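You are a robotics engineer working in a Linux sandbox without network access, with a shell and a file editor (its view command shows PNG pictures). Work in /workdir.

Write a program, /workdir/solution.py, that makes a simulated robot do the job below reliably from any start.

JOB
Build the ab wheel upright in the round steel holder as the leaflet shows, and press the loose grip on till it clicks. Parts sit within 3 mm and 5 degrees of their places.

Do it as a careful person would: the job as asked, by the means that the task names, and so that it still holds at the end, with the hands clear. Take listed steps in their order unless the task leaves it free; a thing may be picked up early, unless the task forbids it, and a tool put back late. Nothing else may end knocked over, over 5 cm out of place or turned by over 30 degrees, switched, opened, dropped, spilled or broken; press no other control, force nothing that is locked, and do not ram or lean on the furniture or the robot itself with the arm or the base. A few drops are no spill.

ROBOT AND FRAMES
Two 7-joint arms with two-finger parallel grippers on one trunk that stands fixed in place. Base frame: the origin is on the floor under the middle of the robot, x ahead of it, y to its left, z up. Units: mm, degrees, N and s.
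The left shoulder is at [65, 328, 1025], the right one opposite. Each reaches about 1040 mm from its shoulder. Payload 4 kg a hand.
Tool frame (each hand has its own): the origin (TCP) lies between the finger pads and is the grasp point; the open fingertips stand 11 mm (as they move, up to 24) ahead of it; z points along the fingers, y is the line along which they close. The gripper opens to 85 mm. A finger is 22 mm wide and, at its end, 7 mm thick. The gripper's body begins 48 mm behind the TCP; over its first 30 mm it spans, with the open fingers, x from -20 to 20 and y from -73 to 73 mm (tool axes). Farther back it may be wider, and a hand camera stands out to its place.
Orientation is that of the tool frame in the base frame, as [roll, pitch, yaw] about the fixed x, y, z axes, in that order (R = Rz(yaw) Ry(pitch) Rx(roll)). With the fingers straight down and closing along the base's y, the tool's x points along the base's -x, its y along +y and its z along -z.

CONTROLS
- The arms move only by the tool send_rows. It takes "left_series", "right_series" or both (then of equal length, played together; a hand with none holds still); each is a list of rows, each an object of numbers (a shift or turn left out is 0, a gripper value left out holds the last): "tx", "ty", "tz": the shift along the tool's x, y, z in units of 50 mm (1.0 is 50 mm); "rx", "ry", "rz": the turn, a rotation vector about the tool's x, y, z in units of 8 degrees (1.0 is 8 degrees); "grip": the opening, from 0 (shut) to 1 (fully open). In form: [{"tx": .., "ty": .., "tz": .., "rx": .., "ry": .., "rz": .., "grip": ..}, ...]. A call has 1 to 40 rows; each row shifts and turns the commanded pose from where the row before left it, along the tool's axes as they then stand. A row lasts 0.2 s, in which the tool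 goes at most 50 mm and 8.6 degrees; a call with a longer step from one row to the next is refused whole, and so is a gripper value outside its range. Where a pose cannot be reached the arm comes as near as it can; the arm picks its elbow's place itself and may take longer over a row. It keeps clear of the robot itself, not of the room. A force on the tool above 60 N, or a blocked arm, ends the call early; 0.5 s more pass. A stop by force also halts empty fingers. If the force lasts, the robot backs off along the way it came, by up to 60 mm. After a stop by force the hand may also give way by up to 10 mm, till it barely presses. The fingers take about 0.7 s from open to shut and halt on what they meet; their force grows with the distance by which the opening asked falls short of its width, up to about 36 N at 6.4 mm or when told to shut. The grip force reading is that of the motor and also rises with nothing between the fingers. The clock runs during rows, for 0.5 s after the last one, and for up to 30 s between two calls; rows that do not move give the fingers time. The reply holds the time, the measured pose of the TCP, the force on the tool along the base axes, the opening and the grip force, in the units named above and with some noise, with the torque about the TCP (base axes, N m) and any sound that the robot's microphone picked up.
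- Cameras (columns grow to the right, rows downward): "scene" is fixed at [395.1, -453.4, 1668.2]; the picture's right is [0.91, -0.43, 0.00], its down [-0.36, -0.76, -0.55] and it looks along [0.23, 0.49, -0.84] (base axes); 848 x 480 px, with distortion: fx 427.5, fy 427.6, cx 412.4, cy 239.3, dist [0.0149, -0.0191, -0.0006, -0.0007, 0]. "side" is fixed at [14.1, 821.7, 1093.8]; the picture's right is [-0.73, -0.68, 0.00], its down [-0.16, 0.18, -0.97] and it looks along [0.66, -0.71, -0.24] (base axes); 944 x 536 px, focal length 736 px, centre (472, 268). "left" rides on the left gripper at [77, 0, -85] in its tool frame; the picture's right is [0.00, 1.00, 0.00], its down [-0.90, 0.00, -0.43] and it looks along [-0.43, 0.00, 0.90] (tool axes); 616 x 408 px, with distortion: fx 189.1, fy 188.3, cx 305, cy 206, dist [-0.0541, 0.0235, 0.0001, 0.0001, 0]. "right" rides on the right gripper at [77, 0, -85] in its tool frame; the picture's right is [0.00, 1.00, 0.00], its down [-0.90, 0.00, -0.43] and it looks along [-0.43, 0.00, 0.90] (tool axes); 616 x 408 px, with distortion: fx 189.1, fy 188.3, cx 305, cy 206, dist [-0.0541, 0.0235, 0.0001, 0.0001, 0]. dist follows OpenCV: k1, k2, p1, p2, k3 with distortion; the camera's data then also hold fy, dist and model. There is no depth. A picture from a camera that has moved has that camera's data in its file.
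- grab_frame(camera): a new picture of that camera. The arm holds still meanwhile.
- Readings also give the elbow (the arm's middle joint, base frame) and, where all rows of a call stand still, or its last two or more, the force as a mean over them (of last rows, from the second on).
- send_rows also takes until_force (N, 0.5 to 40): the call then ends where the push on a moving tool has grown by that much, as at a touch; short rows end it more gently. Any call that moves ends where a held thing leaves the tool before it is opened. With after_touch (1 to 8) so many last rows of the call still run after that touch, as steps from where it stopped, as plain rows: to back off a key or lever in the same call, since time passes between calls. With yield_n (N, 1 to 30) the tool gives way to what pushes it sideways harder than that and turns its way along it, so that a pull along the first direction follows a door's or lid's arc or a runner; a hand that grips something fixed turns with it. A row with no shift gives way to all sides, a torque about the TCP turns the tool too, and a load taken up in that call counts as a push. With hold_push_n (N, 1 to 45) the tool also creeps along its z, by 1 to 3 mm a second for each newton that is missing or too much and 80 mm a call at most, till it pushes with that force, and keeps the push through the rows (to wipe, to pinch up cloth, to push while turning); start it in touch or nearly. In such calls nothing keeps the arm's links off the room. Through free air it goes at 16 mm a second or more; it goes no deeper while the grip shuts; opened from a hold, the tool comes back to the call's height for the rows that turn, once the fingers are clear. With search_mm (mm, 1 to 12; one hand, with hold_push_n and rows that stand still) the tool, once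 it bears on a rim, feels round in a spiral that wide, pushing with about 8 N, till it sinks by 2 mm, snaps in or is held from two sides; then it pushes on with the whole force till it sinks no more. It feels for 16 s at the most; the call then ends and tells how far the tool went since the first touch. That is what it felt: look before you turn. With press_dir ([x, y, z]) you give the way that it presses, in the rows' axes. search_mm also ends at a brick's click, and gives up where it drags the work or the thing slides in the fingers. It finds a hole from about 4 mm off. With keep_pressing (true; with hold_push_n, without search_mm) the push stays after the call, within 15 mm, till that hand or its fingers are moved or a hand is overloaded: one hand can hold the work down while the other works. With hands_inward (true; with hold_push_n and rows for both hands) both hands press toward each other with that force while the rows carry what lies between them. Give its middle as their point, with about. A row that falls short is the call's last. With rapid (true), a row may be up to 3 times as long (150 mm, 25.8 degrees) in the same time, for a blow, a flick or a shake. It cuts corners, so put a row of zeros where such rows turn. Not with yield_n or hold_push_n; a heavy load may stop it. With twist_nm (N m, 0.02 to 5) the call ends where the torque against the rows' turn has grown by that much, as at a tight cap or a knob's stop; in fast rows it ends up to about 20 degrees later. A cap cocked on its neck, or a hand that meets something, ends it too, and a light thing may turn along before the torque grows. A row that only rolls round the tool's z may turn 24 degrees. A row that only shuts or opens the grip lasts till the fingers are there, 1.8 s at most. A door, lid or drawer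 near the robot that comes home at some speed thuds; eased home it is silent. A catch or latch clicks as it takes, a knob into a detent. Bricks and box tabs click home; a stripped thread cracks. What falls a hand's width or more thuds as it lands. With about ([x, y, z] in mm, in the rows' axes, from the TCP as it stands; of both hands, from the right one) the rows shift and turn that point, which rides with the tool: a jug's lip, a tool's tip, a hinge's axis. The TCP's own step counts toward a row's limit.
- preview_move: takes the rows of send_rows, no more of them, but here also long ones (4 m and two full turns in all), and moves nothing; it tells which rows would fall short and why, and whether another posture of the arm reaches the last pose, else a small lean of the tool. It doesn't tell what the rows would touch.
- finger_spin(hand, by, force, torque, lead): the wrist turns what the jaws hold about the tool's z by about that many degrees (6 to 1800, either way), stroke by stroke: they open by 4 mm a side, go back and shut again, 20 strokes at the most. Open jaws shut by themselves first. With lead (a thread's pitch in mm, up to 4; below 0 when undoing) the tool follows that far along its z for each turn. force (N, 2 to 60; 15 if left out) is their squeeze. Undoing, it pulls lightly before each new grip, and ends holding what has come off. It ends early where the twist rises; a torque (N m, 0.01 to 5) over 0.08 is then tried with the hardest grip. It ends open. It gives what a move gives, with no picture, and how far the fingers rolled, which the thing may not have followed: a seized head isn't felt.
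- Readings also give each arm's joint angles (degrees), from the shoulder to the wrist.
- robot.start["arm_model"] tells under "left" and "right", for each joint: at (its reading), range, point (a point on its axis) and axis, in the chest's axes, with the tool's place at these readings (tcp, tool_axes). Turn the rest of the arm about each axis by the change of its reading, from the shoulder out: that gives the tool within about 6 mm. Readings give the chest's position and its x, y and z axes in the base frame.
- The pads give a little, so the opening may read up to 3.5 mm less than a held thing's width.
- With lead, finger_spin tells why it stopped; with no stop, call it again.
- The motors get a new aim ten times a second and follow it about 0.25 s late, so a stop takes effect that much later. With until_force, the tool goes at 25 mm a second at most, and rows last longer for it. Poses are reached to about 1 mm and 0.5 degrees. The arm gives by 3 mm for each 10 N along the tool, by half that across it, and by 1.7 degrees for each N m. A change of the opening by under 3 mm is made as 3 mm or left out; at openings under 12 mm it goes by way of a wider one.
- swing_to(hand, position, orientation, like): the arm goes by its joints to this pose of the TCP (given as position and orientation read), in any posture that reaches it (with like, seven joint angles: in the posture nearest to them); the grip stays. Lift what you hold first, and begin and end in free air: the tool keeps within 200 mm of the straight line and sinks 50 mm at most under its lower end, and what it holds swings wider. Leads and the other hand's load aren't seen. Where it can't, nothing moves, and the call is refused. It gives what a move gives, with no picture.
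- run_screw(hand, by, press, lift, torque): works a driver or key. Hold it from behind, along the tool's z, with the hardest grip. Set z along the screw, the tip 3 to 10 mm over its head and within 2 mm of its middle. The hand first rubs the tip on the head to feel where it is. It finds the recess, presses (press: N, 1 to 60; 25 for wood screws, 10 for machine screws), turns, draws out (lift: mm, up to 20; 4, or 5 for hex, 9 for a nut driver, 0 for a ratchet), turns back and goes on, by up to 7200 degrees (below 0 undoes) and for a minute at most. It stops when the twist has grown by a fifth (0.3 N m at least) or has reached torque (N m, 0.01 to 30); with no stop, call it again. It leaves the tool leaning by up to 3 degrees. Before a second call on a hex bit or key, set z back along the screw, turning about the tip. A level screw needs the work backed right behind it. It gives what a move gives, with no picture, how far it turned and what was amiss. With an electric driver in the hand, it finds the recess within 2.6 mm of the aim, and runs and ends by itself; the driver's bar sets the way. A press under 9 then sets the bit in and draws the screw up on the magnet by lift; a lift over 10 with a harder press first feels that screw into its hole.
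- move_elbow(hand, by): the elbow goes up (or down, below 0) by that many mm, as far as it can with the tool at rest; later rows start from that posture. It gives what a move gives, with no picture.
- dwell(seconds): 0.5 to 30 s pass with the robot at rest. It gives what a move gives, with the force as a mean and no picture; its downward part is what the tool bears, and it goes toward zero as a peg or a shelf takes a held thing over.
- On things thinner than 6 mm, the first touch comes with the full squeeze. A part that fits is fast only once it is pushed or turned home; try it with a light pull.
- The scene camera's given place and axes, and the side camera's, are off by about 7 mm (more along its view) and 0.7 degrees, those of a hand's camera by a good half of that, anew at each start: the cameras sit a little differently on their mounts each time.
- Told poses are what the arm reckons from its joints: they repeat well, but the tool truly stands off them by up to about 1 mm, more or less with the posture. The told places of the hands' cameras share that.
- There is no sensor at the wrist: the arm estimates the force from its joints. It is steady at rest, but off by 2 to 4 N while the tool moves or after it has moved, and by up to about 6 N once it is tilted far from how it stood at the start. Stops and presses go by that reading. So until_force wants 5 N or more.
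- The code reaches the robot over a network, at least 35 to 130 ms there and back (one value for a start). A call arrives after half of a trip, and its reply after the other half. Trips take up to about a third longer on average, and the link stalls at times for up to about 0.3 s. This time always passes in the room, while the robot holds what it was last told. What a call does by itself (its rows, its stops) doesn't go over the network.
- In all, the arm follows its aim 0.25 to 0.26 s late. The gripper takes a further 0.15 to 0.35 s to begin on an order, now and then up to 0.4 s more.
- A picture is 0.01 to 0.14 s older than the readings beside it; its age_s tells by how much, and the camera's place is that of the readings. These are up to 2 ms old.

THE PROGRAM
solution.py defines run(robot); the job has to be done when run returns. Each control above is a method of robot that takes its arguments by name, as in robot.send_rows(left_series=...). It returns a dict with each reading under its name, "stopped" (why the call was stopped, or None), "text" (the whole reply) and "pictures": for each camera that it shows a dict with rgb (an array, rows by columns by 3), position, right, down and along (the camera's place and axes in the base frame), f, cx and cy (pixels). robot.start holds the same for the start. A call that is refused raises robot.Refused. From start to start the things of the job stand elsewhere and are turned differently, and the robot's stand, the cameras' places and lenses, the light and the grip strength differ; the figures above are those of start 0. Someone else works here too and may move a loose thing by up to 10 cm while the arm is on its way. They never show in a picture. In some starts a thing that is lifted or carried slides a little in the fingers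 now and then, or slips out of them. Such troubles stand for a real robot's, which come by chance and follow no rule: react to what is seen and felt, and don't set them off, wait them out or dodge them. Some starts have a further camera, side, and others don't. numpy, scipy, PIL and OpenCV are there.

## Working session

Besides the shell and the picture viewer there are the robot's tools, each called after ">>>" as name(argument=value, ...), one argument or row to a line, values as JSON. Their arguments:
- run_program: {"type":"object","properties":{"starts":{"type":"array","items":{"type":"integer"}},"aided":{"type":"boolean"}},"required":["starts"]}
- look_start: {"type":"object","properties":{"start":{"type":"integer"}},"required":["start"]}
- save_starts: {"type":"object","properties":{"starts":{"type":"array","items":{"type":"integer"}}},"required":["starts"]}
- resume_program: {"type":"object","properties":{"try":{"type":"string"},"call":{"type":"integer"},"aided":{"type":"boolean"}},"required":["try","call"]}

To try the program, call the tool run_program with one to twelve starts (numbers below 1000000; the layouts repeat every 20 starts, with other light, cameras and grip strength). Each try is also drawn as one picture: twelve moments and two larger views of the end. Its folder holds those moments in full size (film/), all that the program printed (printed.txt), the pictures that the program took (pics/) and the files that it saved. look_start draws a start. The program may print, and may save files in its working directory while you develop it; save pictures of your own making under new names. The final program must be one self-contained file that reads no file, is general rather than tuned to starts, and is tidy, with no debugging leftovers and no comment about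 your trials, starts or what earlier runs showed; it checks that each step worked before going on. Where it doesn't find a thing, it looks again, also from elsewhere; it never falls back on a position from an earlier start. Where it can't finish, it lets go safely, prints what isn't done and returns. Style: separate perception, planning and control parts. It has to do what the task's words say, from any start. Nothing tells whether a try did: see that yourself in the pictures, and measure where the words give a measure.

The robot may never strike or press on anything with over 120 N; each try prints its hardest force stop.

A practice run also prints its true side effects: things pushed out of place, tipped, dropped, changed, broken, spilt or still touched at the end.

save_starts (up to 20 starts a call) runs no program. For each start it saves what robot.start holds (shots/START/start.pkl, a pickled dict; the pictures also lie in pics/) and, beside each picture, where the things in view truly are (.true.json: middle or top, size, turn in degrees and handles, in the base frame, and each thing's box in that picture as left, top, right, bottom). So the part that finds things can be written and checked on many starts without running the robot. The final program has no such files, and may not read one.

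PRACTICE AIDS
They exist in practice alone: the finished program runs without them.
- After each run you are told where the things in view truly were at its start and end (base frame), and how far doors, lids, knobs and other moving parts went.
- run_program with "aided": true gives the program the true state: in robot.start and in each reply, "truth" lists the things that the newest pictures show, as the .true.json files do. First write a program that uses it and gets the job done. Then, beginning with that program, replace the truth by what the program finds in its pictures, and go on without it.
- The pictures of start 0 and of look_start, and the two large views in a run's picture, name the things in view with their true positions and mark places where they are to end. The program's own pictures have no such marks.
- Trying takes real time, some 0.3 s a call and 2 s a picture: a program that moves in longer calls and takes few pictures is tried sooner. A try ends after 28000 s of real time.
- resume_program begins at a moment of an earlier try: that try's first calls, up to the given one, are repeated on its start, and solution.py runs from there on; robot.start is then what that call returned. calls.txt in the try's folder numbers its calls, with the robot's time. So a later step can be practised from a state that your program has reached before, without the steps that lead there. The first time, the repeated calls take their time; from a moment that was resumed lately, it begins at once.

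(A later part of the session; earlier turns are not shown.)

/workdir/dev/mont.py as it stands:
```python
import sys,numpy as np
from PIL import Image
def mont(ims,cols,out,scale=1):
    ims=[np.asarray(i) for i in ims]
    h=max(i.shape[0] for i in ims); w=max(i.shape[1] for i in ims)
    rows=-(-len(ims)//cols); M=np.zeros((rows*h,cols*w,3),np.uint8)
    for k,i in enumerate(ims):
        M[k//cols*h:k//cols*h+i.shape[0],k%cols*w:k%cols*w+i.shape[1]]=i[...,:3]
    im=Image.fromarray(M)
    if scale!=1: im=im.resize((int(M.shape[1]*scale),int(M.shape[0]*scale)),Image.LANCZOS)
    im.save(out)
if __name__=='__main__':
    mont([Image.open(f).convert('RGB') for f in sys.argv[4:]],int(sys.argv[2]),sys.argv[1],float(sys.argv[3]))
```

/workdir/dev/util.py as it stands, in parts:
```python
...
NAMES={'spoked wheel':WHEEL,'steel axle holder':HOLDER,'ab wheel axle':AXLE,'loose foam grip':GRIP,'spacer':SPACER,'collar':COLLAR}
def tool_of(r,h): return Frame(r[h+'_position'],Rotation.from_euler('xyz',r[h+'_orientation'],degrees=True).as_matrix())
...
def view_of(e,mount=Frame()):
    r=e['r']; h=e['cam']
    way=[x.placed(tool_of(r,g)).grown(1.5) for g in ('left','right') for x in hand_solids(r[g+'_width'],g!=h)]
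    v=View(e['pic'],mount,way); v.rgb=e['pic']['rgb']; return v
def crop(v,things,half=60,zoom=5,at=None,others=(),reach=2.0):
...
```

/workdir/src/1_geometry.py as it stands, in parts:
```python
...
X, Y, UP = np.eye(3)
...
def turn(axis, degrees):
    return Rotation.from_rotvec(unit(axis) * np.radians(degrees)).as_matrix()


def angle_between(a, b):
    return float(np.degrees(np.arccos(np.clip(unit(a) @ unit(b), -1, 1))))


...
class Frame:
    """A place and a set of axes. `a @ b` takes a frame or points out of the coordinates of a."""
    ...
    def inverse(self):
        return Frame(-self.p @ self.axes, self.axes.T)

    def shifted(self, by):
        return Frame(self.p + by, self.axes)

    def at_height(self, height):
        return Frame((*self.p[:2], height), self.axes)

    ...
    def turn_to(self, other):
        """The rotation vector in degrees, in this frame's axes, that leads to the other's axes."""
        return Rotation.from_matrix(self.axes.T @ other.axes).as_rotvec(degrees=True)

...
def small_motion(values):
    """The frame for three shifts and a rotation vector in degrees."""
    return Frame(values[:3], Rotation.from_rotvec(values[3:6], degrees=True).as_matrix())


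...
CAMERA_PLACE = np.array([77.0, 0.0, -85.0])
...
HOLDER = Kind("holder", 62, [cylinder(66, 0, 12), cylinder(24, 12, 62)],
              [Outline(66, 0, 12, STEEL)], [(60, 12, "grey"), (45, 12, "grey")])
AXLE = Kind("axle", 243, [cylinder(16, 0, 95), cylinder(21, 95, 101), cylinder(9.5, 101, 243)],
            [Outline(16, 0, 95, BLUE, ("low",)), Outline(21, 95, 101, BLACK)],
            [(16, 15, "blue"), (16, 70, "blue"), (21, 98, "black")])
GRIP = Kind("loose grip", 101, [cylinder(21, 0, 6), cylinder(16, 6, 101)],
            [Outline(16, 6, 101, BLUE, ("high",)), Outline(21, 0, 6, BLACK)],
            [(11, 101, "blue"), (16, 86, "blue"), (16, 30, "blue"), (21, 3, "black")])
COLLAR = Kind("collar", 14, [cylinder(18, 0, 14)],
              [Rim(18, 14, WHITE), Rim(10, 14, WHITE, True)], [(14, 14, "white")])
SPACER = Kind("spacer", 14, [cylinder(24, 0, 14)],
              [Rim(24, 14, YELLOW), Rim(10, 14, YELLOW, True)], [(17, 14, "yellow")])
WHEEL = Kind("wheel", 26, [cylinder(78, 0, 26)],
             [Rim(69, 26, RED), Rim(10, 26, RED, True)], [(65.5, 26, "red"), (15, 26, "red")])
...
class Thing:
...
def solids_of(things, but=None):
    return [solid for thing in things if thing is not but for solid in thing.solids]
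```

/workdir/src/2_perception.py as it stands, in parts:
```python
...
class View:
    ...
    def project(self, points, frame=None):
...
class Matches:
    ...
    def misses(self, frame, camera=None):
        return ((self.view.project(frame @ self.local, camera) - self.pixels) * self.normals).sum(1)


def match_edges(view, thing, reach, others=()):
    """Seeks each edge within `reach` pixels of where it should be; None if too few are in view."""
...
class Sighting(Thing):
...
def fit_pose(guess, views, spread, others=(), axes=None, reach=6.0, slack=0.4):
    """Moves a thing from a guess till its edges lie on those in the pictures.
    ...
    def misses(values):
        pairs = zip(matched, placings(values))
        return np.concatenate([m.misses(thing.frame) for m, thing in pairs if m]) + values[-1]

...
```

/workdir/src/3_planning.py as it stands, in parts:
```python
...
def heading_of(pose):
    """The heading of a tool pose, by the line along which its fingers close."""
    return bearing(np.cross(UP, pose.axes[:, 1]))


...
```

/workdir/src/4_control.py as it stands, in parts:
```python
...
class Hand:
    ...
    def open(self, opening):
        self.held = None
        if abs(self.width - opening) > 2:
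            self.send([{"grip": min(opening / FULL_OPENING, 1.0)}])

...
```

```bash
cd /workdir; cut -c1-200 runs/008_start0/printed.txt | head -120
```

```text
  [26 #4] survey l 4 views
        holder [582.5 104.2 791.2] tilt=0.0 sup=1.00 err=[-1.5  2.2  0.2] tilt=0
        wheel [525.  348.6 775.3] tilt=0.1 sup=1.00 err=[-2.   3.6 -1.7] tilt=0
        wheel [ 530.8 -115.4  776.3] tilt=0.0 sup=0.99 err=[-2.2  0.6 -0.7] tilt=0
        axle [650.6 389.6 786.1] tilt=89.9 sup=1.00 err=[-1.4  5.6 -2.9] tilt=90
        loose grip [ 488.8 -254.9  807.8] tilt=0.7 sup=1.00 err=[-2.2 -1.9 -6.2] tilt=0
        spacer [483.4 481.8 770.5] tilt=0.0 sup=1.00 err=[-1.6  2.8 -0.5] tilt=0
        collar [ 571.1 -253.9  770.7] tilt=0.0 sup=1.00 err=[ 0.1 -0.9 -0.3] tilt=0
        collar [563.5 484.6 770.7] tilt=0.0 sup=1.00 err=[-1.5  3.6 -0.3] tilt=0
  [64 #14] survey l 2 views
        holder [585.1  99.7 790.5] tilt=0.1 sup=1.00 err=[ 1.1 -2.3 -0.5] tilt=0
        wheel [526.1 344.4 775.4] tilt=0.1 sup=1.00 err=[-0.9 -0.6 -1.6] tilt=0
        wheel [ 535.3 -114.2  776.1] tilt=0.0 sup=1.00 err=[ 2.3  1.8 -0.9] tilt=0
        axle [652.5 385.8 786.3] tilt=90.0 sup=0.97 err=[ 0.5  1.8 -2.7] tilt=90
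        loose grip [ 493.8 -261.1  813.3] tilt=0.0 sup=0.96 err=[ 2.8 -8.1 -0.7] tilt=0
        spacer [482.9 478.5 769.9] tilt=0.0 sup=1.00 err=[-2.1 -0.5 -1.1] tilt=0
        collar [ 574.3 -253.   770.1] tilt=0.0 sup=1.00 err=[ 3.3  0.  -0.9] tilt=0
        collar [563.9 481.7 769.9] tilt=0.0 sup=1.00 err=[-1.1  0.7 -1.1] tilt=0
  [64 #14] prepare l table=759.4 [ 5.5  0.1 -1.1] [-0.01, -0.11, -0.29] [ 1.5 -2.3 -0.6] [-0.16, -0.23, 0.52]
        fit (10, 10, 1.5) holder [582.9 103.4 792.5] tilt=0.2 sup=1.00 err=[-1.1  1.4  1.5] tilt=0 shift [-2.2  3.7  2.1] 
        fit (10, 10, 1.5) holder [586.  100.9 791.7] tilt=0.2 sup=1.00 err=[ 2.  -1.1  0.7] tilt=0 shift [ 3.1 -2.5  1.3] 
  [74 #16] sight_stack l 2 holder [582.9 103.4 790.5] tilt=0.1 sup=1.00 err=[-1.1  1.4 -0.5] tilt=0 dis=[ 3.1 -2.5  0. ]
  [79 #17] resight l moved=2.3 axle [650.7 387.2 786.1] tilt=90.0 sup=0.97 err=[-1.3  3.2 -2.9] tilt=90
        fit (4, 4, 1) axle [649.9 387.2 790.6] tilt=90.0 sup=0.90 err=[-2.1  3.2  1.6] tilt=90 shift [-0.8  0.   4.5] 
  [86 #18] take l tcp=[650.8 383.6 797.6] hd=-90 w=18.9 F=[1.0, 1.0, -0.3] foot=[650.4 508.7 786. ]
        fit (10, 10, 1.5) holder [582.8 103.3 791.7] tilt=0.2 sup=1.00 err=[-1.2  1.3  0.7] tilt=0 shift [-0.  -0.   1.3] 
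        held axle [581.  108.1 952.6] tilt=1.3 sup=0.89 err=[0.  3.1 1.6] tilt=0 shift [-1.5  5.6  4.5] turn=1.3
  [92 #20] sight_load l foot-axis=[-3.2  2.3  9.6]
        fit (10, 10, 1.5) holder [582.8 103.3 791.8] tilt=0.1 sup=1.00 err=[-1.2  1.3  0.8] tilt=0 shift [-0.1 -0.1  1.3] 
        held axle [583.3 101.8 948.3] tilt=0.3 sup=0.89 err=[0.3 2.8 2.3] tilt=2 shift [ 0.1 -0.1  0.3] turn=0.3
  [94 #22] sight_load l foot-axis=[ 0.6 -2.1  5.3]
  [95 #22] bring_over_axis l tcp=[580.8 108.4 948.2] hd=-65 w=18.9 F=[0.6, 0.8, -2.1] foot=[583.2 103.6 827.7]
  [98 #22] thread l tcp=[580.8 108.7 927.8] hd=-65 w=18.9 F=[-1.8, -0.1, -2.4] foot=[582.9 103.1 807.3]
      t=100.7 left [580.6, 108.2, 896.4] F=[-0.5, 0.6, -0.9] w=18.9 stop=stopped in row 10 (left hand): the force on the tool changed by as much as was asked; the commanded pose now l heard=None
  [101 #22] lower l tcp=[580.6 108.2 896.4] hd=-65 w=18.9 F=[-0.5, 0.6, -0.9] foot=[583.  103.2 775.9]
        fit (10, 10, 1.5) holder [582.5 103.2 791.1] tilt=0.1 sup=0.99 err=[-1.5  1.2  0.1] tilt=0 shift [-0.4 -0.2  0.6] 
        fit (10, 10, 1.5) holder [584.7 100.1 790.9] tilt=0.1 sup=0.98 err=[ 0.7 -1.9 -0.1] tilt=0 shift [ 2.1 -3.1  0.4] 
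  [110 #24] sight_stack l 2 holder [582.5 103.2 790.5] tilt=0.1 sup=1.00 err=[-1.5  1.2 -0.5] tilt=0 dis=[ 2.1 -3.1  0. ]
        fit (0.7, 0.7, 6) axle [583.4 103.5 896. ] tilt=0.1 sup=0.80 err=[-1.6  0.5  1. ] tilt=0 shift [0.9 0.3 1.1] 
  [110 #24] seated l True
axle: in its place
  [116 #25] resight l moved=0.9 collar [561.7 481.9 769.3] tilt=0.1 sup=1.00 err=[-2.3  0.9 -1.7] tilt=0
        fit (4, 4, 1) collar [562.1 481.6 770.3] tilt=0.0 sup=1.00 err=[-1.9  0.6 -0.7] tilt=0 shift [ 0.5 -0.2  1. ] 
  [125 #26] take l tcp=[556.3 491.2 787.9] hd=-60 w=34.9 F=[-0.4, -0.2, -2.5] foot=[561.7 481.9 762.3]
        fit (10, 10, 1.5) holder [582.5 103.1 790.9] tilt=0.1 sup=0.99 err=[-1.5  1.1 -0.1] tilt=0 shift [-0.  -0.1  0.5] 
        held collar [ 581.1  102.8 1031.8] tilt=2.6 sup=0.74 err=[-1.9  0.8  1.8] tilt=0 shift [-1.6 -1.   2.7] turn=2.8
  [131 #28] sight_load l foot-axis=[-1.5 -0.1  8.3]
  [133 #28] bring_over_axis l tcp=[ 579.   114.8 1044.3] hd=-65 w=34.9 F=[1.5, -0.1, -0.9] foot=[ 582.1  103.5 1021.9]
  [136 #28] thread l tcp=[ 579.5  114.9 1024. ] hd=-65 w=34.9 F=[-1.1, 1.7, -0.3] foot=[ 582.6  103.6 1001.6]
  [143 #28] lower l tcp=[579.6 114.1 899.4] hd=-65 w=34.9 F=[0.4, 1.4, 1.5] foot=[582.7 102.8 877. ]
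        fit (10, 10, 1.5) holder [582.5 103.2 791.1] tilt=0.1 sup=1.00 err=[-1.5  1.2  0.1] tilt=0 shift [-0.1 -0.   0.6] 
        fit (10, 10, 1.5) holder [584.7 100.2 791. ] tilt=0.1 sup=0.98 err=[ 0.7 -1.8  0. ] tilt=0 shift [ 2.3 -3.   0.5] 
  [149 #30] sight_stack l 2 holder [582.5 103.2 790.5] tilt=0.1 sup=1.00 err=[-1.5  1.2 -0.5] tilt=0 dis=[ 2.3 -3.   0. ]
        fit (0.7, 0.7, 6) collar [583.2 103.2 881.8] tilt=0.0 sup=0.80 err=[-1.8  1.2 -0.2] tilt=0 shift [0.8 0.  0.4] 
  [149 #30] seated l True
collar: in its place
  [153 #31] resight l moved=3.3 wheel [525.3 345.5 774.5] tilt=0.1 sup=1.00 err=[-0.7  0.5 -2.5] tilt=0
        fit (4, 4, 1) wheel [525.4 345.6 777.1] tilt=0.2 sup=1.00 err=[-0.6  0.6  0.1] tilt=0 shift [0.2 0.  2.6] 
  [161 #32] take l tcp=[525.2 390.5 796.9] hd=-90 w=10.0 F=[0.2, -0.9, 0.1] foot=[525.3 345.5 761.5]
        fit (10, 10, 1.5) holder [582.4 103.2 791.1] tilt=0.1 sup=0.99 err=[-1.6  1.2  0.1] tilt=0 shift [-0.   0.   0.7] 
        held wheel [ 580.   102.6 1037.2] tilt=0.3 sup=0.90 err=[-2.  -0.4  0.2] tilt=0 shift [-1.3 -0.4  2.9] turn=0.3
  [167 #34] sight_load l foot-axis=[-2.4 -0.7  7.7]
  [168 #34] bring_over_axis l tcp=[ 564.7  144.1 1054.4] hd=-65 w=10.0 F=[0.2, -0.4, -3.0] foot=[ 582.3  102.8 1021.9]
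  [171 #34] thread l tcp=[ 565.1  144.4 1034.7] hd=-65 w=10.0 F=[-0.4, -0.5, -1.5] foot=[ 582.8  103.1 1002.3]
  [177 #34] lower l tcp=[566.6 143.7 922.3] hd=-65 w=10.0 F=[-1.8, 0.7, -1.1] foot=[584.2 102.4 889.9]
        fit (10, 10, 1.5) wheel [583.8 102.5 900.4] tilt=0.0 sup=0.90 err=[-1.2  0.5 -1.6] tilt=0 shift [ 1.4 -0.7 -1. ] 
        fit (10, 10, 1.5) wheel [586.6 101.  901.5] tilt=0.2 sup=0.97 err=[ 1.6 -1.  -0.5] tilt=0 shift [ 2.8 -1.6  0.1] 
  [184 #36] sight_stack l 2 wheel [583.8 102.5 901.4] tilt=0.0 err=[-1.2  0.5 -0.6] tilt=0 dis=[ 2.8 -1.6  0. ]
        fit (0.7, 0.7, 6) wheel [583.7 102.7 901. ] tilt=0.5 sup=0.87 err=[-1.3  0.7 -1. ] tilt=0 shift [-0.   0.2 -0.5] 
  [184 #36] seated l True
wheel: in its place
  [190 #37] resight l moved=1.9 spacer [482.  480.7 769.1] tilt=0.1 sup=1.00 err=[-2.   1.7 -1.9] tilt=0
        fit (4, 4, 1) spacer [480.3 480.4 771. ] tilt=0.0 sup=1.00 err=[-1.7  1.4  0. ] tilt=0 shift [-1.6 -0.3  1.9] 
  [200 #38] take l tcp=[477.9 489.8 786.5] hd=-70 w=47.9 F=[-0.5, 2.3, 3.4] foot=[482.  480.7 762.1]
        fit (10, 10, 1.5) wheel [583.8 102.6 901.6] tilt=0.2 sup=0.90 err=[-1.2  0.6 -0.4] tilt=0 shift [0.1 0.  0.2] 
        held spacer [ 581.6  100.8 1030.4] tilt=0.7 sup=0.87 err=[-2.4  0.8  1.4] tilt=0 shift [-2.6 -0.4  3.3] turn=0.6
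  [206 #40] sight_load l foot-axis=[-2.1 -1.8  6.9]
  [207 #40] bring_over_axis l tcp=[ 581.8  111.8 1043.6] hd=-65 w=47.9 F=[-0.5, -0.1, -2.0] foot=[ 584.1  102.8 1022.4]
  [210 #40] thread l tcp=[ 582.2  111.9 1023.9] hd=-65 w=47.9 F=[1.5, -0.3, -0.8] foot=[ 584.4  102.9 1002.7]
  [215 #40] lower l tcp=[582.7 111.3 939.7] hd=-65 w=47.9 F=[-0.1, 1.2, -0.8] foot=[584.9 102.3 918.5]
        fit (10, 10, 1.5) wheel [583.2 102.3 900.4] tilt=0.1 sup=1.00 err=[-0.8  0.3 -1.6] tilt=0 shift [-0.6 -0.3 -1. ] 
        fit (10, 10, 1.5) wheel [586.2 100.8 901.7] tilt=0.2 sup=1.00 err=[ 2.2 -1.2 -0.3] tilt=0 shift [ 3.  -1.5  0.3] 
  [221 #42] sight_stack l 2 wheel [583.2 102.3 901.4] tilt=0.0 err=[-0.8  0.3 -0.6] tilt=0 dis=[ 3.  -1.5  0. ]
        fit (0.7, 0.7, 6) spacer [583.2 103.  920. ] tilt=0.1 sup=0.76 err=[-0.8  1.  -2. ] tilt=0 shift [ 0.   0.8 -1.5] 
  [221 #42] seated l True
spacer: in its place
        fit (10, 10, 1.5) wheel [586.  101.1 901.8] tilt=0.1 sup=0.99 err=[ 2.  -0.9 -0.2] tilt=0 shift [ 2.8 -1.2  0.4] 
        fit (10, 10, 1.5) wheel [583.9 101.8 900.1] tilt=0.1 sup=0.99 err=[-0.1 -0.2 -1.9] tilt=0 shift [-2.2  0.7 -1.3] 
  [225 #44] sight_stack r 2 wheel [586.  101.1 901.4] tilt=0.0 err=[ 2.  -0.9 -0.6] tilt=0 dis=[-2.2  0.7 -0. ]
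  [230 #45] resight r moved=2.3 wheel [ 534.9 -116.2  777.1] tilt=0.1 sup=1.00 err=[ 1.9 -0.2  0.1] tilt=0
        fit (4, 4, 1) wheel [ 535.7 -116.5  779.5] tilt=0.3 sup=1.00 err=[ 2.7 -0.5  2.5] tilt=0 shift [ 0.8 -0.3  2.4] 
  [238 #46] take r tcp=[ 534.9 -160.9  799. ] hd=90 w=10.0 F=[-0.5, 0.6, -0.8] foot=[ 534.9 -116.2  764.1]
        fit (10, 10, 1.5) wheel [585.9 101.1 900.2] tilt=0.1 sup=1.00 err=[ 1.9 -0.9 -1.8] tilt=0 shift [-0.1 -0.1 -1.2] 
        held wheel [ 589.4  101.6 1037.1] tilt=0.2 sup=1.00 err=[ 2.4 -1.4  2.1] tilt=0 shift [ 2.5 -0.9  1.8] turn=0.1
  [244 #48] sight_load r foot-axis=[3.3 0.5 7.7]
  [245 #48] bring_over_axis r tcp=[ 558.5   64.9 1055.2] hd=56 w=10.0 F=[1.1, -1.3, -2.2] foot=[ 586.1  100.9 1022.1]
  [248 #48] thread r tcp=[ 558.2   64.7 1036.7] hd=56 w=10.0 F=[-0.6, -0.5, -2.8] foot=[ 585.8  100.7 1003.6]
  [252 #48] lower r tcp=[558.   64.1 964. ] hd=56 w=10.0 F=[-0.8, 0.7, 2.6] foot=[585.7 100.3 931.2]
        fit (10, 10, 1.5) wheel [586.3 100.7 942.4] tilt=0.1 sup=0.85 err=[ 3.3 -1.3  0.4] tilt=0 shift [ 0.2 -0.4  0.9] 
        fit (10, 10, 1.5) wheel [583.2 100.9 940.1] tilt=0.2 sup=0.95 err=[ 0.2 -1.1 -1.9] tilt=0 shift [-3.1  0.2 -1.3] 
  [260 #50] sight_stack r 2 wheel [586.3 100.7 941.4] tilt=0.0 err=[ 3.3 -1.3 -0.6] tilt=0 dis=[-3.1  0.2 -0. ]
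        fit (0.7, 0.7, 6) wheel [586.4 101.1 941.3] tilt=0.4 sup=0.89 err=[ 3.4 -0.9 -0.7] tilt=0 shift [ 0.2  0.4 -0.2] 
  [260 #50] seated r True
wheel: in its place
  [266 #51] resight r moved=3.5 collar [ 573.7 -256.1  771.4] tilt=0.0 sup=1.00 err=[ 2.7 -3.1  0.4] tilt=0
        fit (4, 4, 1) collar [ 573.7 -255.7  772.5] tilt=0.0 sup=0.90 err=[ 2.7 -2.7  1.5] tilt=0 shift [0.1 0.5 1.1] 
  [276 #52] take r tcp=[ 572.2 -266.9  790. ] hd=80 w=35.5 F=[-1.0, 0.3, -2.1] foot=[ 573.7 -256.1  764.4]
        fit (10, 10, 1.5) wheel [586.2 100.8 940.2] tilt=0.1 sup=0.95 err=[ 3.2 -1.2 -1.8] tilt=0 shift [-0.1  0.1 -1.3] 
        held collar [ 591.1  102.2 1027. ] tilt=1.1 sup=0.75 err=[ 2.1 -1.8 -1. ] tilt=1 shift [ 4.   0.4 -1.6] turn=0.7
  [282 #54] sight_load r foot-axis=[4.7 1.4 3.5]
        fit (10, 10, 1.5) wheel [586.2 100.9 940.2] tilt=0.2 sup=0.92 err=[ 3.2 -1.1 -1.8] tilt=0 shift [-0.1  0.2 -1.2] 
        held collar [ 586.5  101.7 1028.2] tilt=0.7 sup=0.77 err=[ 2.5 -2.3 -0.8] tilt=0 shift [-0.3  0.1  0.4] turn=0.3
  [284 #56] sight_load r foot-axis=[0.2 0.9 4.8]
  [287 #56] bring_over_axis r tcp=[ 577.5   89.8 1048.3] hd=65 w=35.5 F=[-0.7, 0.6, -1.6] foot=[ 585.8  100.7 1021.8]
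  [290 #56] thread r tcp=[ 578.4   89.2 1027.1] hd=65 w=35.5 F=[-1.0, 0.7, -0.7] foot=[ 586.7  100.1 1000.6]
  [293 #56] lower r tcp=[577.4  89.4 983.2] hd=65 w=35.5 F=[-2.6, -0.1, -0.8] foot=[585.7 100.3 956.7]
        fit (10, 10, 1.5) wheel [585.5 101.6 942.4] tilt=0.1 sup=1.00 err=[ 2.5 -0.4  0.4] tilt=0 shift [-0.8  0.9  1. ] 
        fit (10, 10, 1.5) wheel [583.2 101.1 940.1] tilt=0.2 sup=0.00 err=[ 0.2 -0.9 -1.9] tilt=0 shift [-2.3 -0.4 -1.3] 
  [299 #58] sight_stack r 1 wheel [585.5 101.6 941.4] tilt=0.0 err=[ 2.5 -0.4 -0.6] tilt=0 dis=None
        fit (0.7, 0.7, 6) collar [585.3 101.2 962.4] tilt=0.1 sup=0.65 err=[ 1.3 -0.8  0.4] tilt=0 shift [-0.2 -0.3  0.9] 
```

View /workdir/runs/008_start0/film.png

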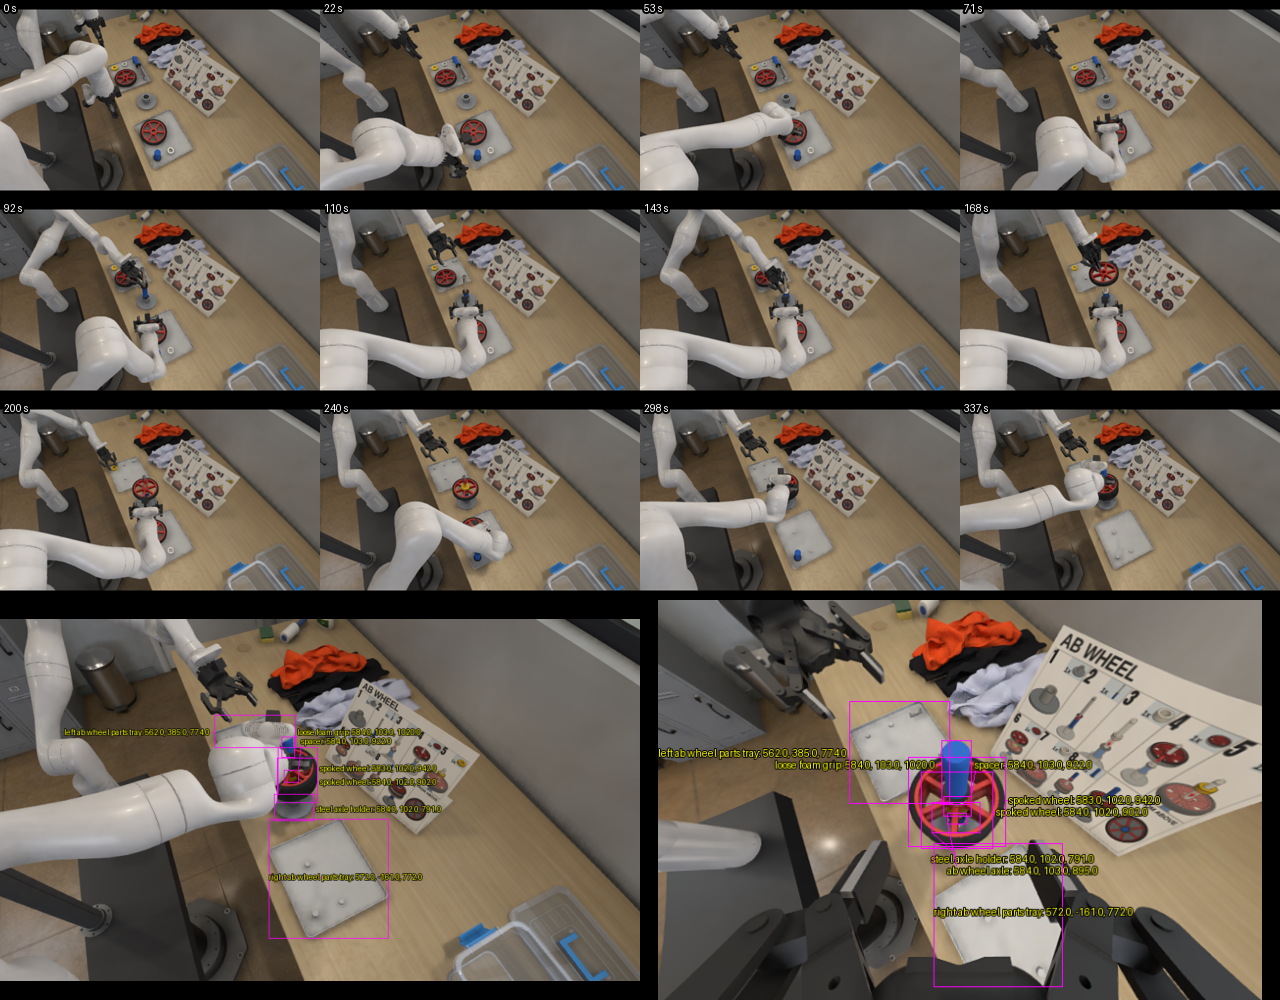

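```bash
cd /workdir; cat >> dev/util.py <<'EOF'
def load(run):
    L=pickle.load(open(glob.glob(f'/workdir/runs/{run}_*/log.pkl')[0],'rb'))
    for e in L:
        if 'png' in e: e['pic']['rgb']=cv2.imdecode(np.frombuffer(e['png'],np.uint8),1)
    return L
KINDS={k.name:k for k in NAMES.values()}
def mount_of(e): return Frame(*e['mount'][e['cam']])
def things_of(e,key): return [Thing(KINDS[n],Frame(p,a)) for n,p,a in e[key]]
def true_things(e):
    out=[]
    for t in e['truth'] or []:
        k=NAMES.get(t['name'])
        if k and t['tilt']<3: out.append(Thing(k,Frame(np.array(t['centre'])-UP*k.height/2).at_height(t['foot_top_z'][0])))
    return out
EOF
cat > dev/t3.py <<'EOF'
from util import *
L=load(sys.argv[1])
for i,e in enumerate(L):
    T=tool_of(e['r'],e['cam']); v=view_of(e)
    rel=T.inverse()@v.told
    print(i,e['tag'],e['cam'][0],f"hd={heading_of(T):.0f} lean={angle_between(T.z,-UP):.0f}",rel.p,Frame(axes=turn(Y,-25.5)@turn(UP,90)).turn_to(rel),e['pic'].get('age_s'),e['r'][e['cam']+'_joint angles'][:4], np.array(e['r']['chest position']))
    if i>24: break
EOF
python3 dev/t3.py 008
```

```text
0 survey:0 l hd=-0 lean=25 [ 76.76   0.35 -83.92] [-0.04 -0.02 -0.  ] 0.021 [9.1, -12.3, -1.0, 112.3] [   0.1    0.1 1025. ]
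1 survey:0 r hd=0 lean=25 [ 77.95   0.31 -82.62] [-0.03 -0.03 -0.03] 0.04 [6.5, -12.3, -2.8, 112.2] [   0.1    0.1 1025. ]
2 survey:0 l hd=-0 lean=25 [ 76.71   0.25 -84.06] [-0.07  0.    0.01] 0.039 [11.1, 10.0, -3.3, 94.5] [   0.1    0.1 1025. ]
3 survey:0 r hd=0 lean=25 [ 77.86   0.31 -82.71] [-0.09 -0.04 -0.03] 0.048 [8.9, 10.0, -5.6, 94.2] [   0.1    0.1 1025. ]
4 prepare:0 l hd=-45 lean=15 [ 76.94  -0.04 -83.75] [-0.05  0.11 -0.  ] 0.05 [-43.0, 25.3, -35.2, 109.1] [   0.1    0.1 1025. ]
5 prepare:0 l hd=-70 lean=55 [ 76.54  -0.06 -83.67] [-0.09  0.09 -0.05] 0.046 [-79.9, 67.7, -57.1, 92.5] [   0.1    0.1 1025. ]
6 prepare:0 l hd=-115 lean=30 [ 77.14  -0.47 -83.86] [ 0.    0.05 -0.02] 0.044 [-41.5, 58.7, -55.7, 47.7] [   0.1    0.1 1025. ]
7 prepare:0 l hd=-110 lean=50 [ 76.53   0.03 -83.13] [0.07 0.17 0.  ] 0.041 [-45.2, 78.1, -54.6, 42.2] [  -0.   -0. 1025.]
8 prepare:0 l hd=-90 lean=15 [ 77.07   0.31 -84.02] [0.04 0.04 0.01] 0.044 [-47.1, 43.1, -49.6, 90.6] [   0.1    0.1 1025. ]
9 prepare:0 r hd=45 lean=15 [ 77.66   1.21 -83.02] [-0.   -0.05  0.03] 0.046 [3.6, 23.0, -18.8, 108.1] [   0.1    0.1 1025. ]
10 prepare:0 r hd=115 lean=30 [ 75.42   1.55 -83.54] [ 0.06 -0.03  0.1 ] 0.035 [-21.9, 49.2, -44.8, 62.9] [   0.1    0.1 1025. ]
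11 prepare:0 r hd=90 lean=15 [ 76.52   1.79 -83.43] [ 0.07 -0.04 -0.02] 0.033 [-11.2, 36.5, -33.4, 92.8] [   0.1   -0.  1025. ]
12 survey:1 l hd=0 lean=25 [ 76.89   0.6  -84.24] [-0.06 -0.01  0.02] 0.041 [-65.5, -23.2, -47.4, 111.5] [   0.1    0.1 1025. ]
13 survey:1 r hd=0 lean=25 [ 77.85   0.01 -82.63] [-0.05  0.03 -0.01] 0.027 [-27.0, -13.5, -27.5, 111.4] [   0.1    0.1 1025. ]
14 sight_stack:1 l hd=-70 lean=45 [ 76.8   -0.53 -84.29] [-0.03  0.12  0.03] 0.027 [-44.4, 51.7, -53.5, 109.7] [   0.1    0.1 1025. ]
15 sight_stack:1 r hd=70 lean=65 [ 75.85   1.89 -83.53] [-0.05 -0.02  0.08] 0.033 [5.7, 41.1, 10.6, 123.2] [   0.1    0.1 1025. ]
16 resight:1 l hd=-90 lean=20 [ 77.15   0.15 -84.24] [0.04 0.04 0.09] 0.038 [-0.8, 47.6, -12.5, 65.7] [   0.1    0.1 1025. ]
17 take:1 l hd=-90 lean=20 [ 77.59   0.16 -84.19] [0.03 0.   0.07] 0.028 [-0.2, 54.4, -10.4, 72.0] [   0.1    0.1 1025. ]
18 sight_load:1 l hd=-65 lean=70 [ 76.43  -0.29 -83.91] [-0.01  0.1  -0.03] 0.038 [-48.9, 71.1, -74.5, 114.4] [   0.1    0.1 1025. ]
19 sight_load:1 r hd=70 lean=65 [ 75.87   2.06 -83.5 ] [-0.04 -0.1  -0.  ] 0.044 [5.7, 41.2, 10.6, 123.2] [   0.1    0.1 1025. ]
20 sight_load:1 l hd=-65 lean=69 [ 76.9    0.09 -83.86] [-0.04  0.08 -0.04] 0.032 [-47.6, 71.1, -74.3, 114.5] [   0.1    0.1 1025. ]
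21 sight_load:1 r hd=70 lean=65 [ 75.88   2.08 -83.47] [-0.05 -0.04  0.07] 0.051 [5.7, 41.1, 10.6, 123.2] [   0.1    0.1 1025. ]
22 sight_stack:2 l hd=-70 lean=45 [ 76.67  -0.11 -83.84] [-0.02  0.06 -0.02] 0.035 [-50.7, 30.6, -59.8, 96.0] [   0.1    0.1 1025. ]
23 sight_stack:2 r hd=70 lean=65 [ 75.86   1.74 -83.51] [-0.04 -0.12 -0.02] 0.045 [7.5, 22.2, 11.4, 117.9] [   0.1    0.1 1025. ]
24 resight:2 l hd=-60 lean=50 [ 76.51   0.23 -83.76] [ 0.02  0.07 -0.02] 0.039 [-70.9, 57.8, -50.5, 87.4] [   0.1    0.1 1025. ]
25 take:2 l hd=-60 lean=50 [ 76.75   0.   -83.94] [ 0.02  0.06 -0.05] 0.052 [-69.6, 69.0, -46.9, 88.4] [   0.1    0.1 1025. ]
```

```bash
cd /workdir; cat > dev/t4.py <<'EOF'
from util import *
L=load(sys.argv[1])
for cam in ('left','right'):
  for i,e in enumerate(L):
    if e['cam']!=cam or e['held']: continue
    T=tool_of(e['r'],cam); v=view_of(e,Frame(*L[-1]['mount'][cam]))
    TT=true_things(e); M=[]
    for t in TT:
        if t.kind in (AXLE,GRIP): continue
        oth=solids_of(TT,but=t)
        s=fit_pose(t,[v],(5,5,3,.1,.1,.1),oth)
        if s.support>0.85:
            m=match_edges(v,s,1.5,oth)
            if m: M.append((t,m))
    if len(M)<3: continue
    base=v.told
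    def res(x): return np.concatenate([np.sqrt(m.trust)*np.clip(m.misses(t.frame,base@small_motion(x))+x[6],-50,50) for t,m in M]+[[x[6]/0.2]])
    x=least_squares(res,np.r_[mount_of(L[-1]).p*0,0,0,0,0],loss='soft_l1',f_scale=0.7).x
    C=base@small_motion(x)
    alt=Frame(T@CAMERA_PLACE,base.axes)
    print(i,cam[0],f"hd={heading_of(T):4.0f} l={angle_between(T.z,-UP):3.0f} n={len(M)}",'told',x[:3],'tool',alt.inverse()@C.p,'rot',x[3:6],f'bias={x[6]:.2f}','world',C.p-base.p)
EOF
python3 dev/t4.py 008
```

```text
0 l hd=  -0 l= 25 n=6 told [ 3.31 -1.11  1.16] tool [ 3.66 -1.36  2.23] rot [ 0.02 -0.09  0.07] bias=-0.08 world [ 1.1  -3.3  -1.18]
2 l hd=  -0 l= 25 n=6 told [ 3.82 -2.17  1.53] tool [ 4.07 -2.31  2.5 ] rot [-0.1  -0.15  0.03] bias=-0.09 world [ 2.15 -3.82 -1.56]
4 l hd= -45 l= 15 n=4 told [ 3.47 -3.2   0.83] tool [ 3.43 -3.69  1.99] rot [-0.6   0.12  0.06] bias=-0.19 world [-0.35 -4.58 -1.39]
5 l hd= -70 l= 55 n=5 told [ 3.35 -1.82  1.22] tool [ 3.29 -1.98  2.62] rot [-0.05  0.2   0.05] bias=-0.15 world [-2.4  -3.2  -0.16]
6 l hd=-115 l= 30 n=4 told [0.71 1.02 0.63] tool [0.23 0.41 1.6 ] rot [ 0.26  0.71 -0.07] bias=-0.17 world [-0.22  1.18 -0.71]
7 l hd=-110 l= 50 n=5 told [ 3.09 -0.4   0.53] tool [ 3.12 -0.78  2.43] rot [ 0.14  0.19 -0.12] bias=-0.30 world [-3.11  0.52 -0.33]
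8 l hd= -90 l= 15 n=3 told [ 3.51  6.51 -0.54] tool [3.82 6.03 0.32] rot [1.59 0.15 0.14] bias=-0.12 world [-3.51  6.31  1.7 ]
12 l hd=   0 l= 25 n=6 told [3.6  0.02 1.51] tool [ 4.2  -0.22  2.24] rot [ 0.14 -0.11  0.05] bias=-0.07 world [-0.03 -3.6  -1.51]
14 l hd= -70 l= 45 n=3 told [ 4.07 -0.24  2.46] tool [ 3.54 -0.37  3.19] rot [ 0.17 -0.01  0.22] bias=-0.09 world [-3.48 -2.37 -2.23]
16 l hd= -90 l= 20 n=3 told [0.05 3.92 1.3 ] tool [0.21 3.46 1.92] rot [ 0.69  0.51 -0.28] bias=-0.03 world [-0.06  3.67  1.89]
22 l hd= -70 l= 45 n=3 told [ 2.7  -2.09  1.38] tool [ 2.6  -2.3   2.56] rot [-0.14  0.14  0.15] bias=0.06 world [-1.7  -3.21 -0.6 ]
24 l hd= -60 l= 50 n=5 told [ 2.72 -1.58  1.37] tool [ 2.95 -1.68  2.71] rot [-0.17  0.21  0.01] bias=-0.14 world [-1.36 -3.1  -0.6 ]
25 l hd= -60 l= 50 n=3 told [ 4.2  -1.54  0.42] tool [ 4.2  -1.77  1.49] rot [-0.26 -0.13  0.13] bias=-0.61 world [-2.85 -3.47  0.24]
28 l hd= -70 l= 45 n=3 told [ 1.82 -1.8   1.78] tool [ 1.97 -2.45  2.71] rot [-0.1   0.24  0.12] bias=0.04 world [-0.93 -2.77 -1.08]
34 l hd= -70 l= 45 n=3 told [-1.94 -3.74  0.77] tool [-2.4  -3.69  1.89] rot [-0.34  0.6   0.27] bias=0.13 world [ 3.13 -2.88  0.52]
36 l hd= -70 l= 50 n=3 told [ 2.55 -1.94  1.52] tool [ 2.71 -2.15  2.52] rot [-0.13  0.36 -0.05] bias=-0.16 world [-1.57 -3.13 -0.59]
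40 l hd= -70 l= 45 n=4 told [ 8.73 -0.24 -2.7 ] tool [ 8.48 -0.55 -1.38] rot [ 0.13 -0.88  0.75] bias=0.08 world [-8.43 -2.37  2.62]
43 l hd= -70 l= 65 n=4 told [ 6.2  -1.76 -3.73] tool [ 6.37 -1.84 -2.49] rot [-0.13 -0.28  0.25] bias=0.28 world [-6.18 -1.2   3.99]
49 l hd= -70 l= 65 n=3 told [ 5.1  -0.59 -2.7 ] tool [ 5.37 -0.82 -1.46] rot [-0.04 -0.14  0.29] bias=0.23 world [-5.23 -0.54  2.45]
57 l hd= -70 l= 65 n=3 told [25.67  0.04 -2.48] tool [25.74  0.01 -1.4 ] rot [ 0.29 -3.35 -3.98] bias=0.30 world [-24.71  -7.15   1.86]
59 l hd= -70 l= 65 n=3 told [30.83  0.54 -2.51] tool [30.78  0.24 -1.35] rot [ 0.41 -4.13 -4.9 ] bias=0.44 world [-29.7   -8.53   1.56]
1 r hd=   0 l= 25 n=4 told [ 0.81 -1.1   5.13] tool [ 1.13 -2.97  6.86] rot [-0.11 -0.19  0.36] bias=-0.14 world [ 1.03 -0.82 -5.14]
3 r hd=   0 l= 25 n=4 told [ 1.58 -2.01  6.48] tool [ 1.9  -3.77  8.17] rot [-0.26 -0.29  0.37] bias=-0.17 world [ 1.93 -1.59 -6.5 ]
9 r hd=  45 l= 15 n=3 told [  6.27 -11.21   1.27] tool [  7.48 -12.66   2.77] rot [-2.7  -1.94  0.17] bias=-0.18 world [12.07  3.17 -3.28]
10 r hd= 115 l= 30 n=3 told [ 5.68 -0.21  4.34] tool [7.23 0.59 6.34] rot [ 0.39 -1.38  0.64] bias=-0.25 world [ 4.9   2.91 -4.31]
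11 r hd=  90 l= 15 n=3 told [11.65 -4.22  2.57] tool [13.44 -4.47  4.19] rot [-0.7  -3.44 -0.12] bias=-0.22 world [11.64  3.71 -3.31]
13 r hd=   0 l= 25 n=4 told [ 0.93 -0.66  5.  ] tool [ 0.94 -2.45  6.78] rot [-0.06 -0.17  0.38] bias=-0.14 world [ 0.59 -0.94 -5.01]
15 r hd=  70 l= 65 n=4 told [ 0.79 -5.06  6.61] tool [ 2.68 -4.66  8.43] rot [-0.34 -0.56  0.64] bias=-0.10 world [ 3.53  7.33 -1.92]
23 r hd=  70 l= 65 n=5 told [ 8.56 -8.69  5.85] tool [10.3  -8.31  7.68] rot [-0.79 -1.23  1.05] bias=0.13 world [11.62  6.85  0.96]
29 r hd=  70 l= 65 n=4 told [ 6.81 -5.92  6.64] tool [ 8.43 -5.59  8.77] rot [-0.47 -1.05  0.92] bias=0.04 world [ 9.41  5.92 -1.4 ]
35 r hd=  70 l= 65 n=4 told [-0.63 -0.83  4.96] tool [ 0.93 -0.58  7.29] rot [ 0.25 -0.15  0.28] bias=-0.27 world [ 0.71  3.77 -3.31]
41 r hd=  70 l= 65 n=3 told [-2.53 -2.66  6.24] tool [-1.   -2.36  8.26] rot [-0.08  0.07  0.14] bias=-0.59 world [-0.31  6.51 -3.14]
42 r hd=  60 l= 45 n=3 told [-1.25  0.85  3.18] tool [0.21 0.63 5.35] rot [ 0.44 -0.11  0.22] bias=-0.47 world [-0.95  0.84 -3.29]
```

```bash
cd /workdir; cat > dev/t5.py <<'EOF'
from util import *
def gather(L,cam,kinds=(HOLDER,WHEEL,COLLAR,SPACER),maxd=520):
  out=[]
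  for i,e in enumerate(L):
    if e['cam']!=cam or e['held'] or not e['truth']: continue
    T=tool_of(e['r'],cam); v=view_of(e,Frame(*L[-1]['mount'][cam]))
    TT=true_things(e); M=[]
    for t in TT:
        if t.kind not in kinds or np.linalg.norm(t.middle-v.frame.p)>maxd or (t.frame.p[2]>800): continue
        oth=solids_of(TT,but=t)
        s=fit_pose(t,[v],(5,5,3,.1,.1,.1),oth)
        if s.support>0.85:
            m=match_edges(v,s,1.5,oth)
            if m:
                m.contrast*=np.abs(m.misses(s.frame))<1.2
                M.append((t,m))
    if M: out.append((i,T,v,M))
  return out
if __name__=='__main__':
 for run in sys.argv[1:]:
  L=load(run)
  for cam in ('left','right'):
    G=gather(L,cam)
    for var in ('told','tool'):
        bases=[v.told if var=='told' else Frame(T@CAMERA_PLACE,v.told.axes) for i,T,v,M in G]
        n=len(G)
        def res(x):
            r=[]
            for k,(b,(i,T,v,M)) in enumerate(zip(bases,G)):
                C=(b@small_motion(x)).shifted(x[12+3*k:15+3*k])
                for t,m in M:
                    rad=np.hypot(m.local[:,0],m.local[:,1])
                    dr={WHEEL:x[7],HOLDER:x[8],COLLAR:x[9],SPACER:x[10]}[t.kind]*(rad>12)+x[11]*(rad<12)
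                    loc=m.local*np.stack([1+dr/rad,1+dr/rad,np.ones(len(rad))],1)
                    r.append(np.sqrt(m.trust)*(((m.view.project(t.frame@loc,C)-m.pixels)*m.normals).sum(1)+x[6]))
            return np.concatenate(r+[x[12:]/0.7,x[6:12]/0.5])
        x=least_squares(res,np.zeros(12+3*n),max_nfev=15).x
        w=x[12:].reshape(-1,3)
        print(run,cam,var,n,'mount',x[:6],'bias',x[6].round(2),'dr W H C S in',x[7:12],'wobble rms',w.std(0),'mean',w.mean(0))
    m=Frame(*L[-1]['mount'][cam]); print('    used',m.p,Frame().turn_to(m))
EOF
python3 dev/t5.py 008
```

```text
008 left told 26 mount [ 4.03 -1.03  2.26 -0.03 -0.03  0.06] bias 0.3 dr W H C S in [-1.82 -1.06 -0.78 -0.66  0.04] wobble rms [0.29 0.69 0.48] mean [-0.02  0.13  0.09]
008 left tool 26 mount [ 4.05 -1.36  3.3  -0.03 -0.03  0.06] bias 0.3 dr W H C S in [-1.82 -1.06 -0.78 -0.66  0.04] wobble rms [0.31 0.52 0.53] mean [-0.01  0.04  0.04]
    used [ 5.5   0.09 -1.1 ] [-0.01 -0.11 -0.29]
008 right told 21 mount [-0.58 -3.15  5.51 -0.27 -0.18  0.49] bias 0.31 dr W H C S in [-1.94 -1.55 -0.76  0.    0.03] wobble rms [0.69 0.62 0.5 ] mean [-0.26  0.06  0.13]
008 right tool 21 mount [ 0.93 -3.22  7.26 -0.26 -0.19  0.49] bias 0.33 dr W H C S in [-1.96 -1.57 -0.79  0.    0.04] wobble rms [0.59 0.46 0.53] mean [0.18 0.02 0.02]
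    used [ 1.54 -2.3  -0.6 ] [-0.16 -0.23  0.52]
```

```bash
cd /workdir; cat > dev/t6.py <<'EOF'
# fit edge sizes (radius and height of each rim) with the true places, over several runs
from util import *
from t5 import gather
import scipy.sparse as sp
KEYS=[(WHEEL,1),(WHEEL,0),(HOLDER,1),(HOLDER,2),(COLLAR,1),(COLLAR,0),(SPACER,1),(SPACER,0)]
sets=[]
for run in sys.argv[1:]:
    L=load(run)
    for cam in ('left','right'): sets.append((run,cam,gather(L,cam),Frame(*L[-1]['mount'][cam])))
nv=sum(len(s[2]) for s in sets); ns=len(sets); N0=2*len(KEYS)
def block(x,si,k,view):
    i,T,v,M=view
    mo=x[N0+7*si:N0+7*si+7]; w=x[N0+7*ns+3*k:N0+7*ns+3*k+3]
    C=(Frame(T@CAMERA_PLACE,v.told.axes)@small_motion(mo)).shifted(w); r=[]
    for t,m in M:
        rad=np.hypot(m.local[:,0],m.local[:,1]); grp=(rad>12)*1
        if t.kind is HOLDER: grp=np.where(m.local[:,2]>6,1,2)
        idx=np.array([KEYS.index((t.kind,g)) for g in grp])
        loc=m.local*np.stack([1+x[2*idx]/rad,1+x[2*idx]/rad,np.ones(len(rad))],1)+UP*x[2*idx+1][:,None]
        r.append(np.sqrt(m.trust)*(((m.view.project(t.frame@loc,C)-m.pixels)*m.normals).sum(1)+mo[6]))
    return np.concatenate(r)
V=[(si,view) for si,s in enumerate(sets) for view in s[2]]
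x=np.zeros(N0+7*ns+3*nv)
sig=np.r_[np.tile([2,2],len(KEYS)),np.tile([6,6,6,1,1,1,0.3],ns),np.full(3*nv,0.6)]
for it in range(3):
    H=np.diag(sig**-2.); g=x/sig**2
    for k,(si,view) in enumerate(V):
        cols=list(range(N0))+list(range(N0+7*si,N0+7*si+7))+list(range(N0+7*ns+3*k,N0+7*ns+3*k+3))
        r=block(x,si,k,view); J=[]
        for c in cols:
            y=x.copy(); y[c]+=0.01; J.append((block(y,si,k,view)-r)/0.01)
        J=np.array(J).T; H[np.ix_(cols,cols)]+=J.T@J; g[cols]+=J.T@r
    x=x-np.linalg.solve(H,g)
for j,(k,g) in enumerate(KEYS): print(k.name,g,'dr,dz',x[2*j:2*j+2])
for si,s in enumerate(sets):
    v=s[2][0][2]; T=s[2][0][1]
    print(s[0],s[1],len(s[2]),'true',x[N0+7*si:N0+7*si+7],'used-true',np.r_[s[3].p,Frame().turn_to(s[3])]-x[N0+7*si:N0+7*si+6])
print('wobble',x[N0+7*ns:].reshape(-1,3).std(0))
pickle.dump({(s[0],s[1]):x[N0+7*si:N0+7*si+7] for si,s in enumerate(sets)},open('/workdir/v/mounts.pkl','wb'))
EOF
python3 dev/t6.py 008
cat > dev/t2.py <<'EOF'
from util import *
ims=[]
L=load('008')
for i,k in ((30,WHEEL),(5,WHEEL),(14,HOLDER),(15,HOLDER),(24,COLLAR),(57,WHEEL)):
    e=L[i]; v=view_of(e,mount_of(e)); TT=true_things(e)
    t=min([t for t in TT if t.kind is k],key=lambda t:np.linalg.norm(t.middle-v.frame.p))
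    s=fit_pose(t,[v],(5,5,5,.3,.3,1),solids_of(TT,t))
    print(i,s.support); ims.append(crop(v,[s],half=60 if k is not COLLAR else 30,zoom=4 if k is not COLLAR else 8,others=solids_of(TT,t)))
mont(ims,3,'v/a.png',1)
EOF
python3 dev/t2.py
```

```text
wheel 1 dr,dz [-1.79 -0.35]
wheel 0 dr,dz [-0.04 -0.31]
holder 1 dr,dz [-0.87 -0.04]
holder 2 dr,dz [-1.01  1.47]
collar 1 dr,dz [-0.79 -0.35]
collar 0 dr,dz [ 0.27 -0.27]
spacer 1 dr,dz [-0.64 -0.6 ]
spacer 0 dr,dz [ 0.02 -0.29]
008 left 26 true [ 4.02 -0.69  3.34  0.1  -0.02  0.06  0.36] used-true [ 1.48  0.78 -4.44 -0.11 -0.08 -0.35]
008 right 21 true [ 0.58 -2.37  7.04 -0.1  -0.13  0.48  0.3 ] used-true [ 0.96  0.07 -7.64 -0.06 -0.1   0.04]
wobble [0.35 0.35 0.43]
30 1.0
5 1.0
14 1.0
15 1.0
24 1.0
57 1.0
```

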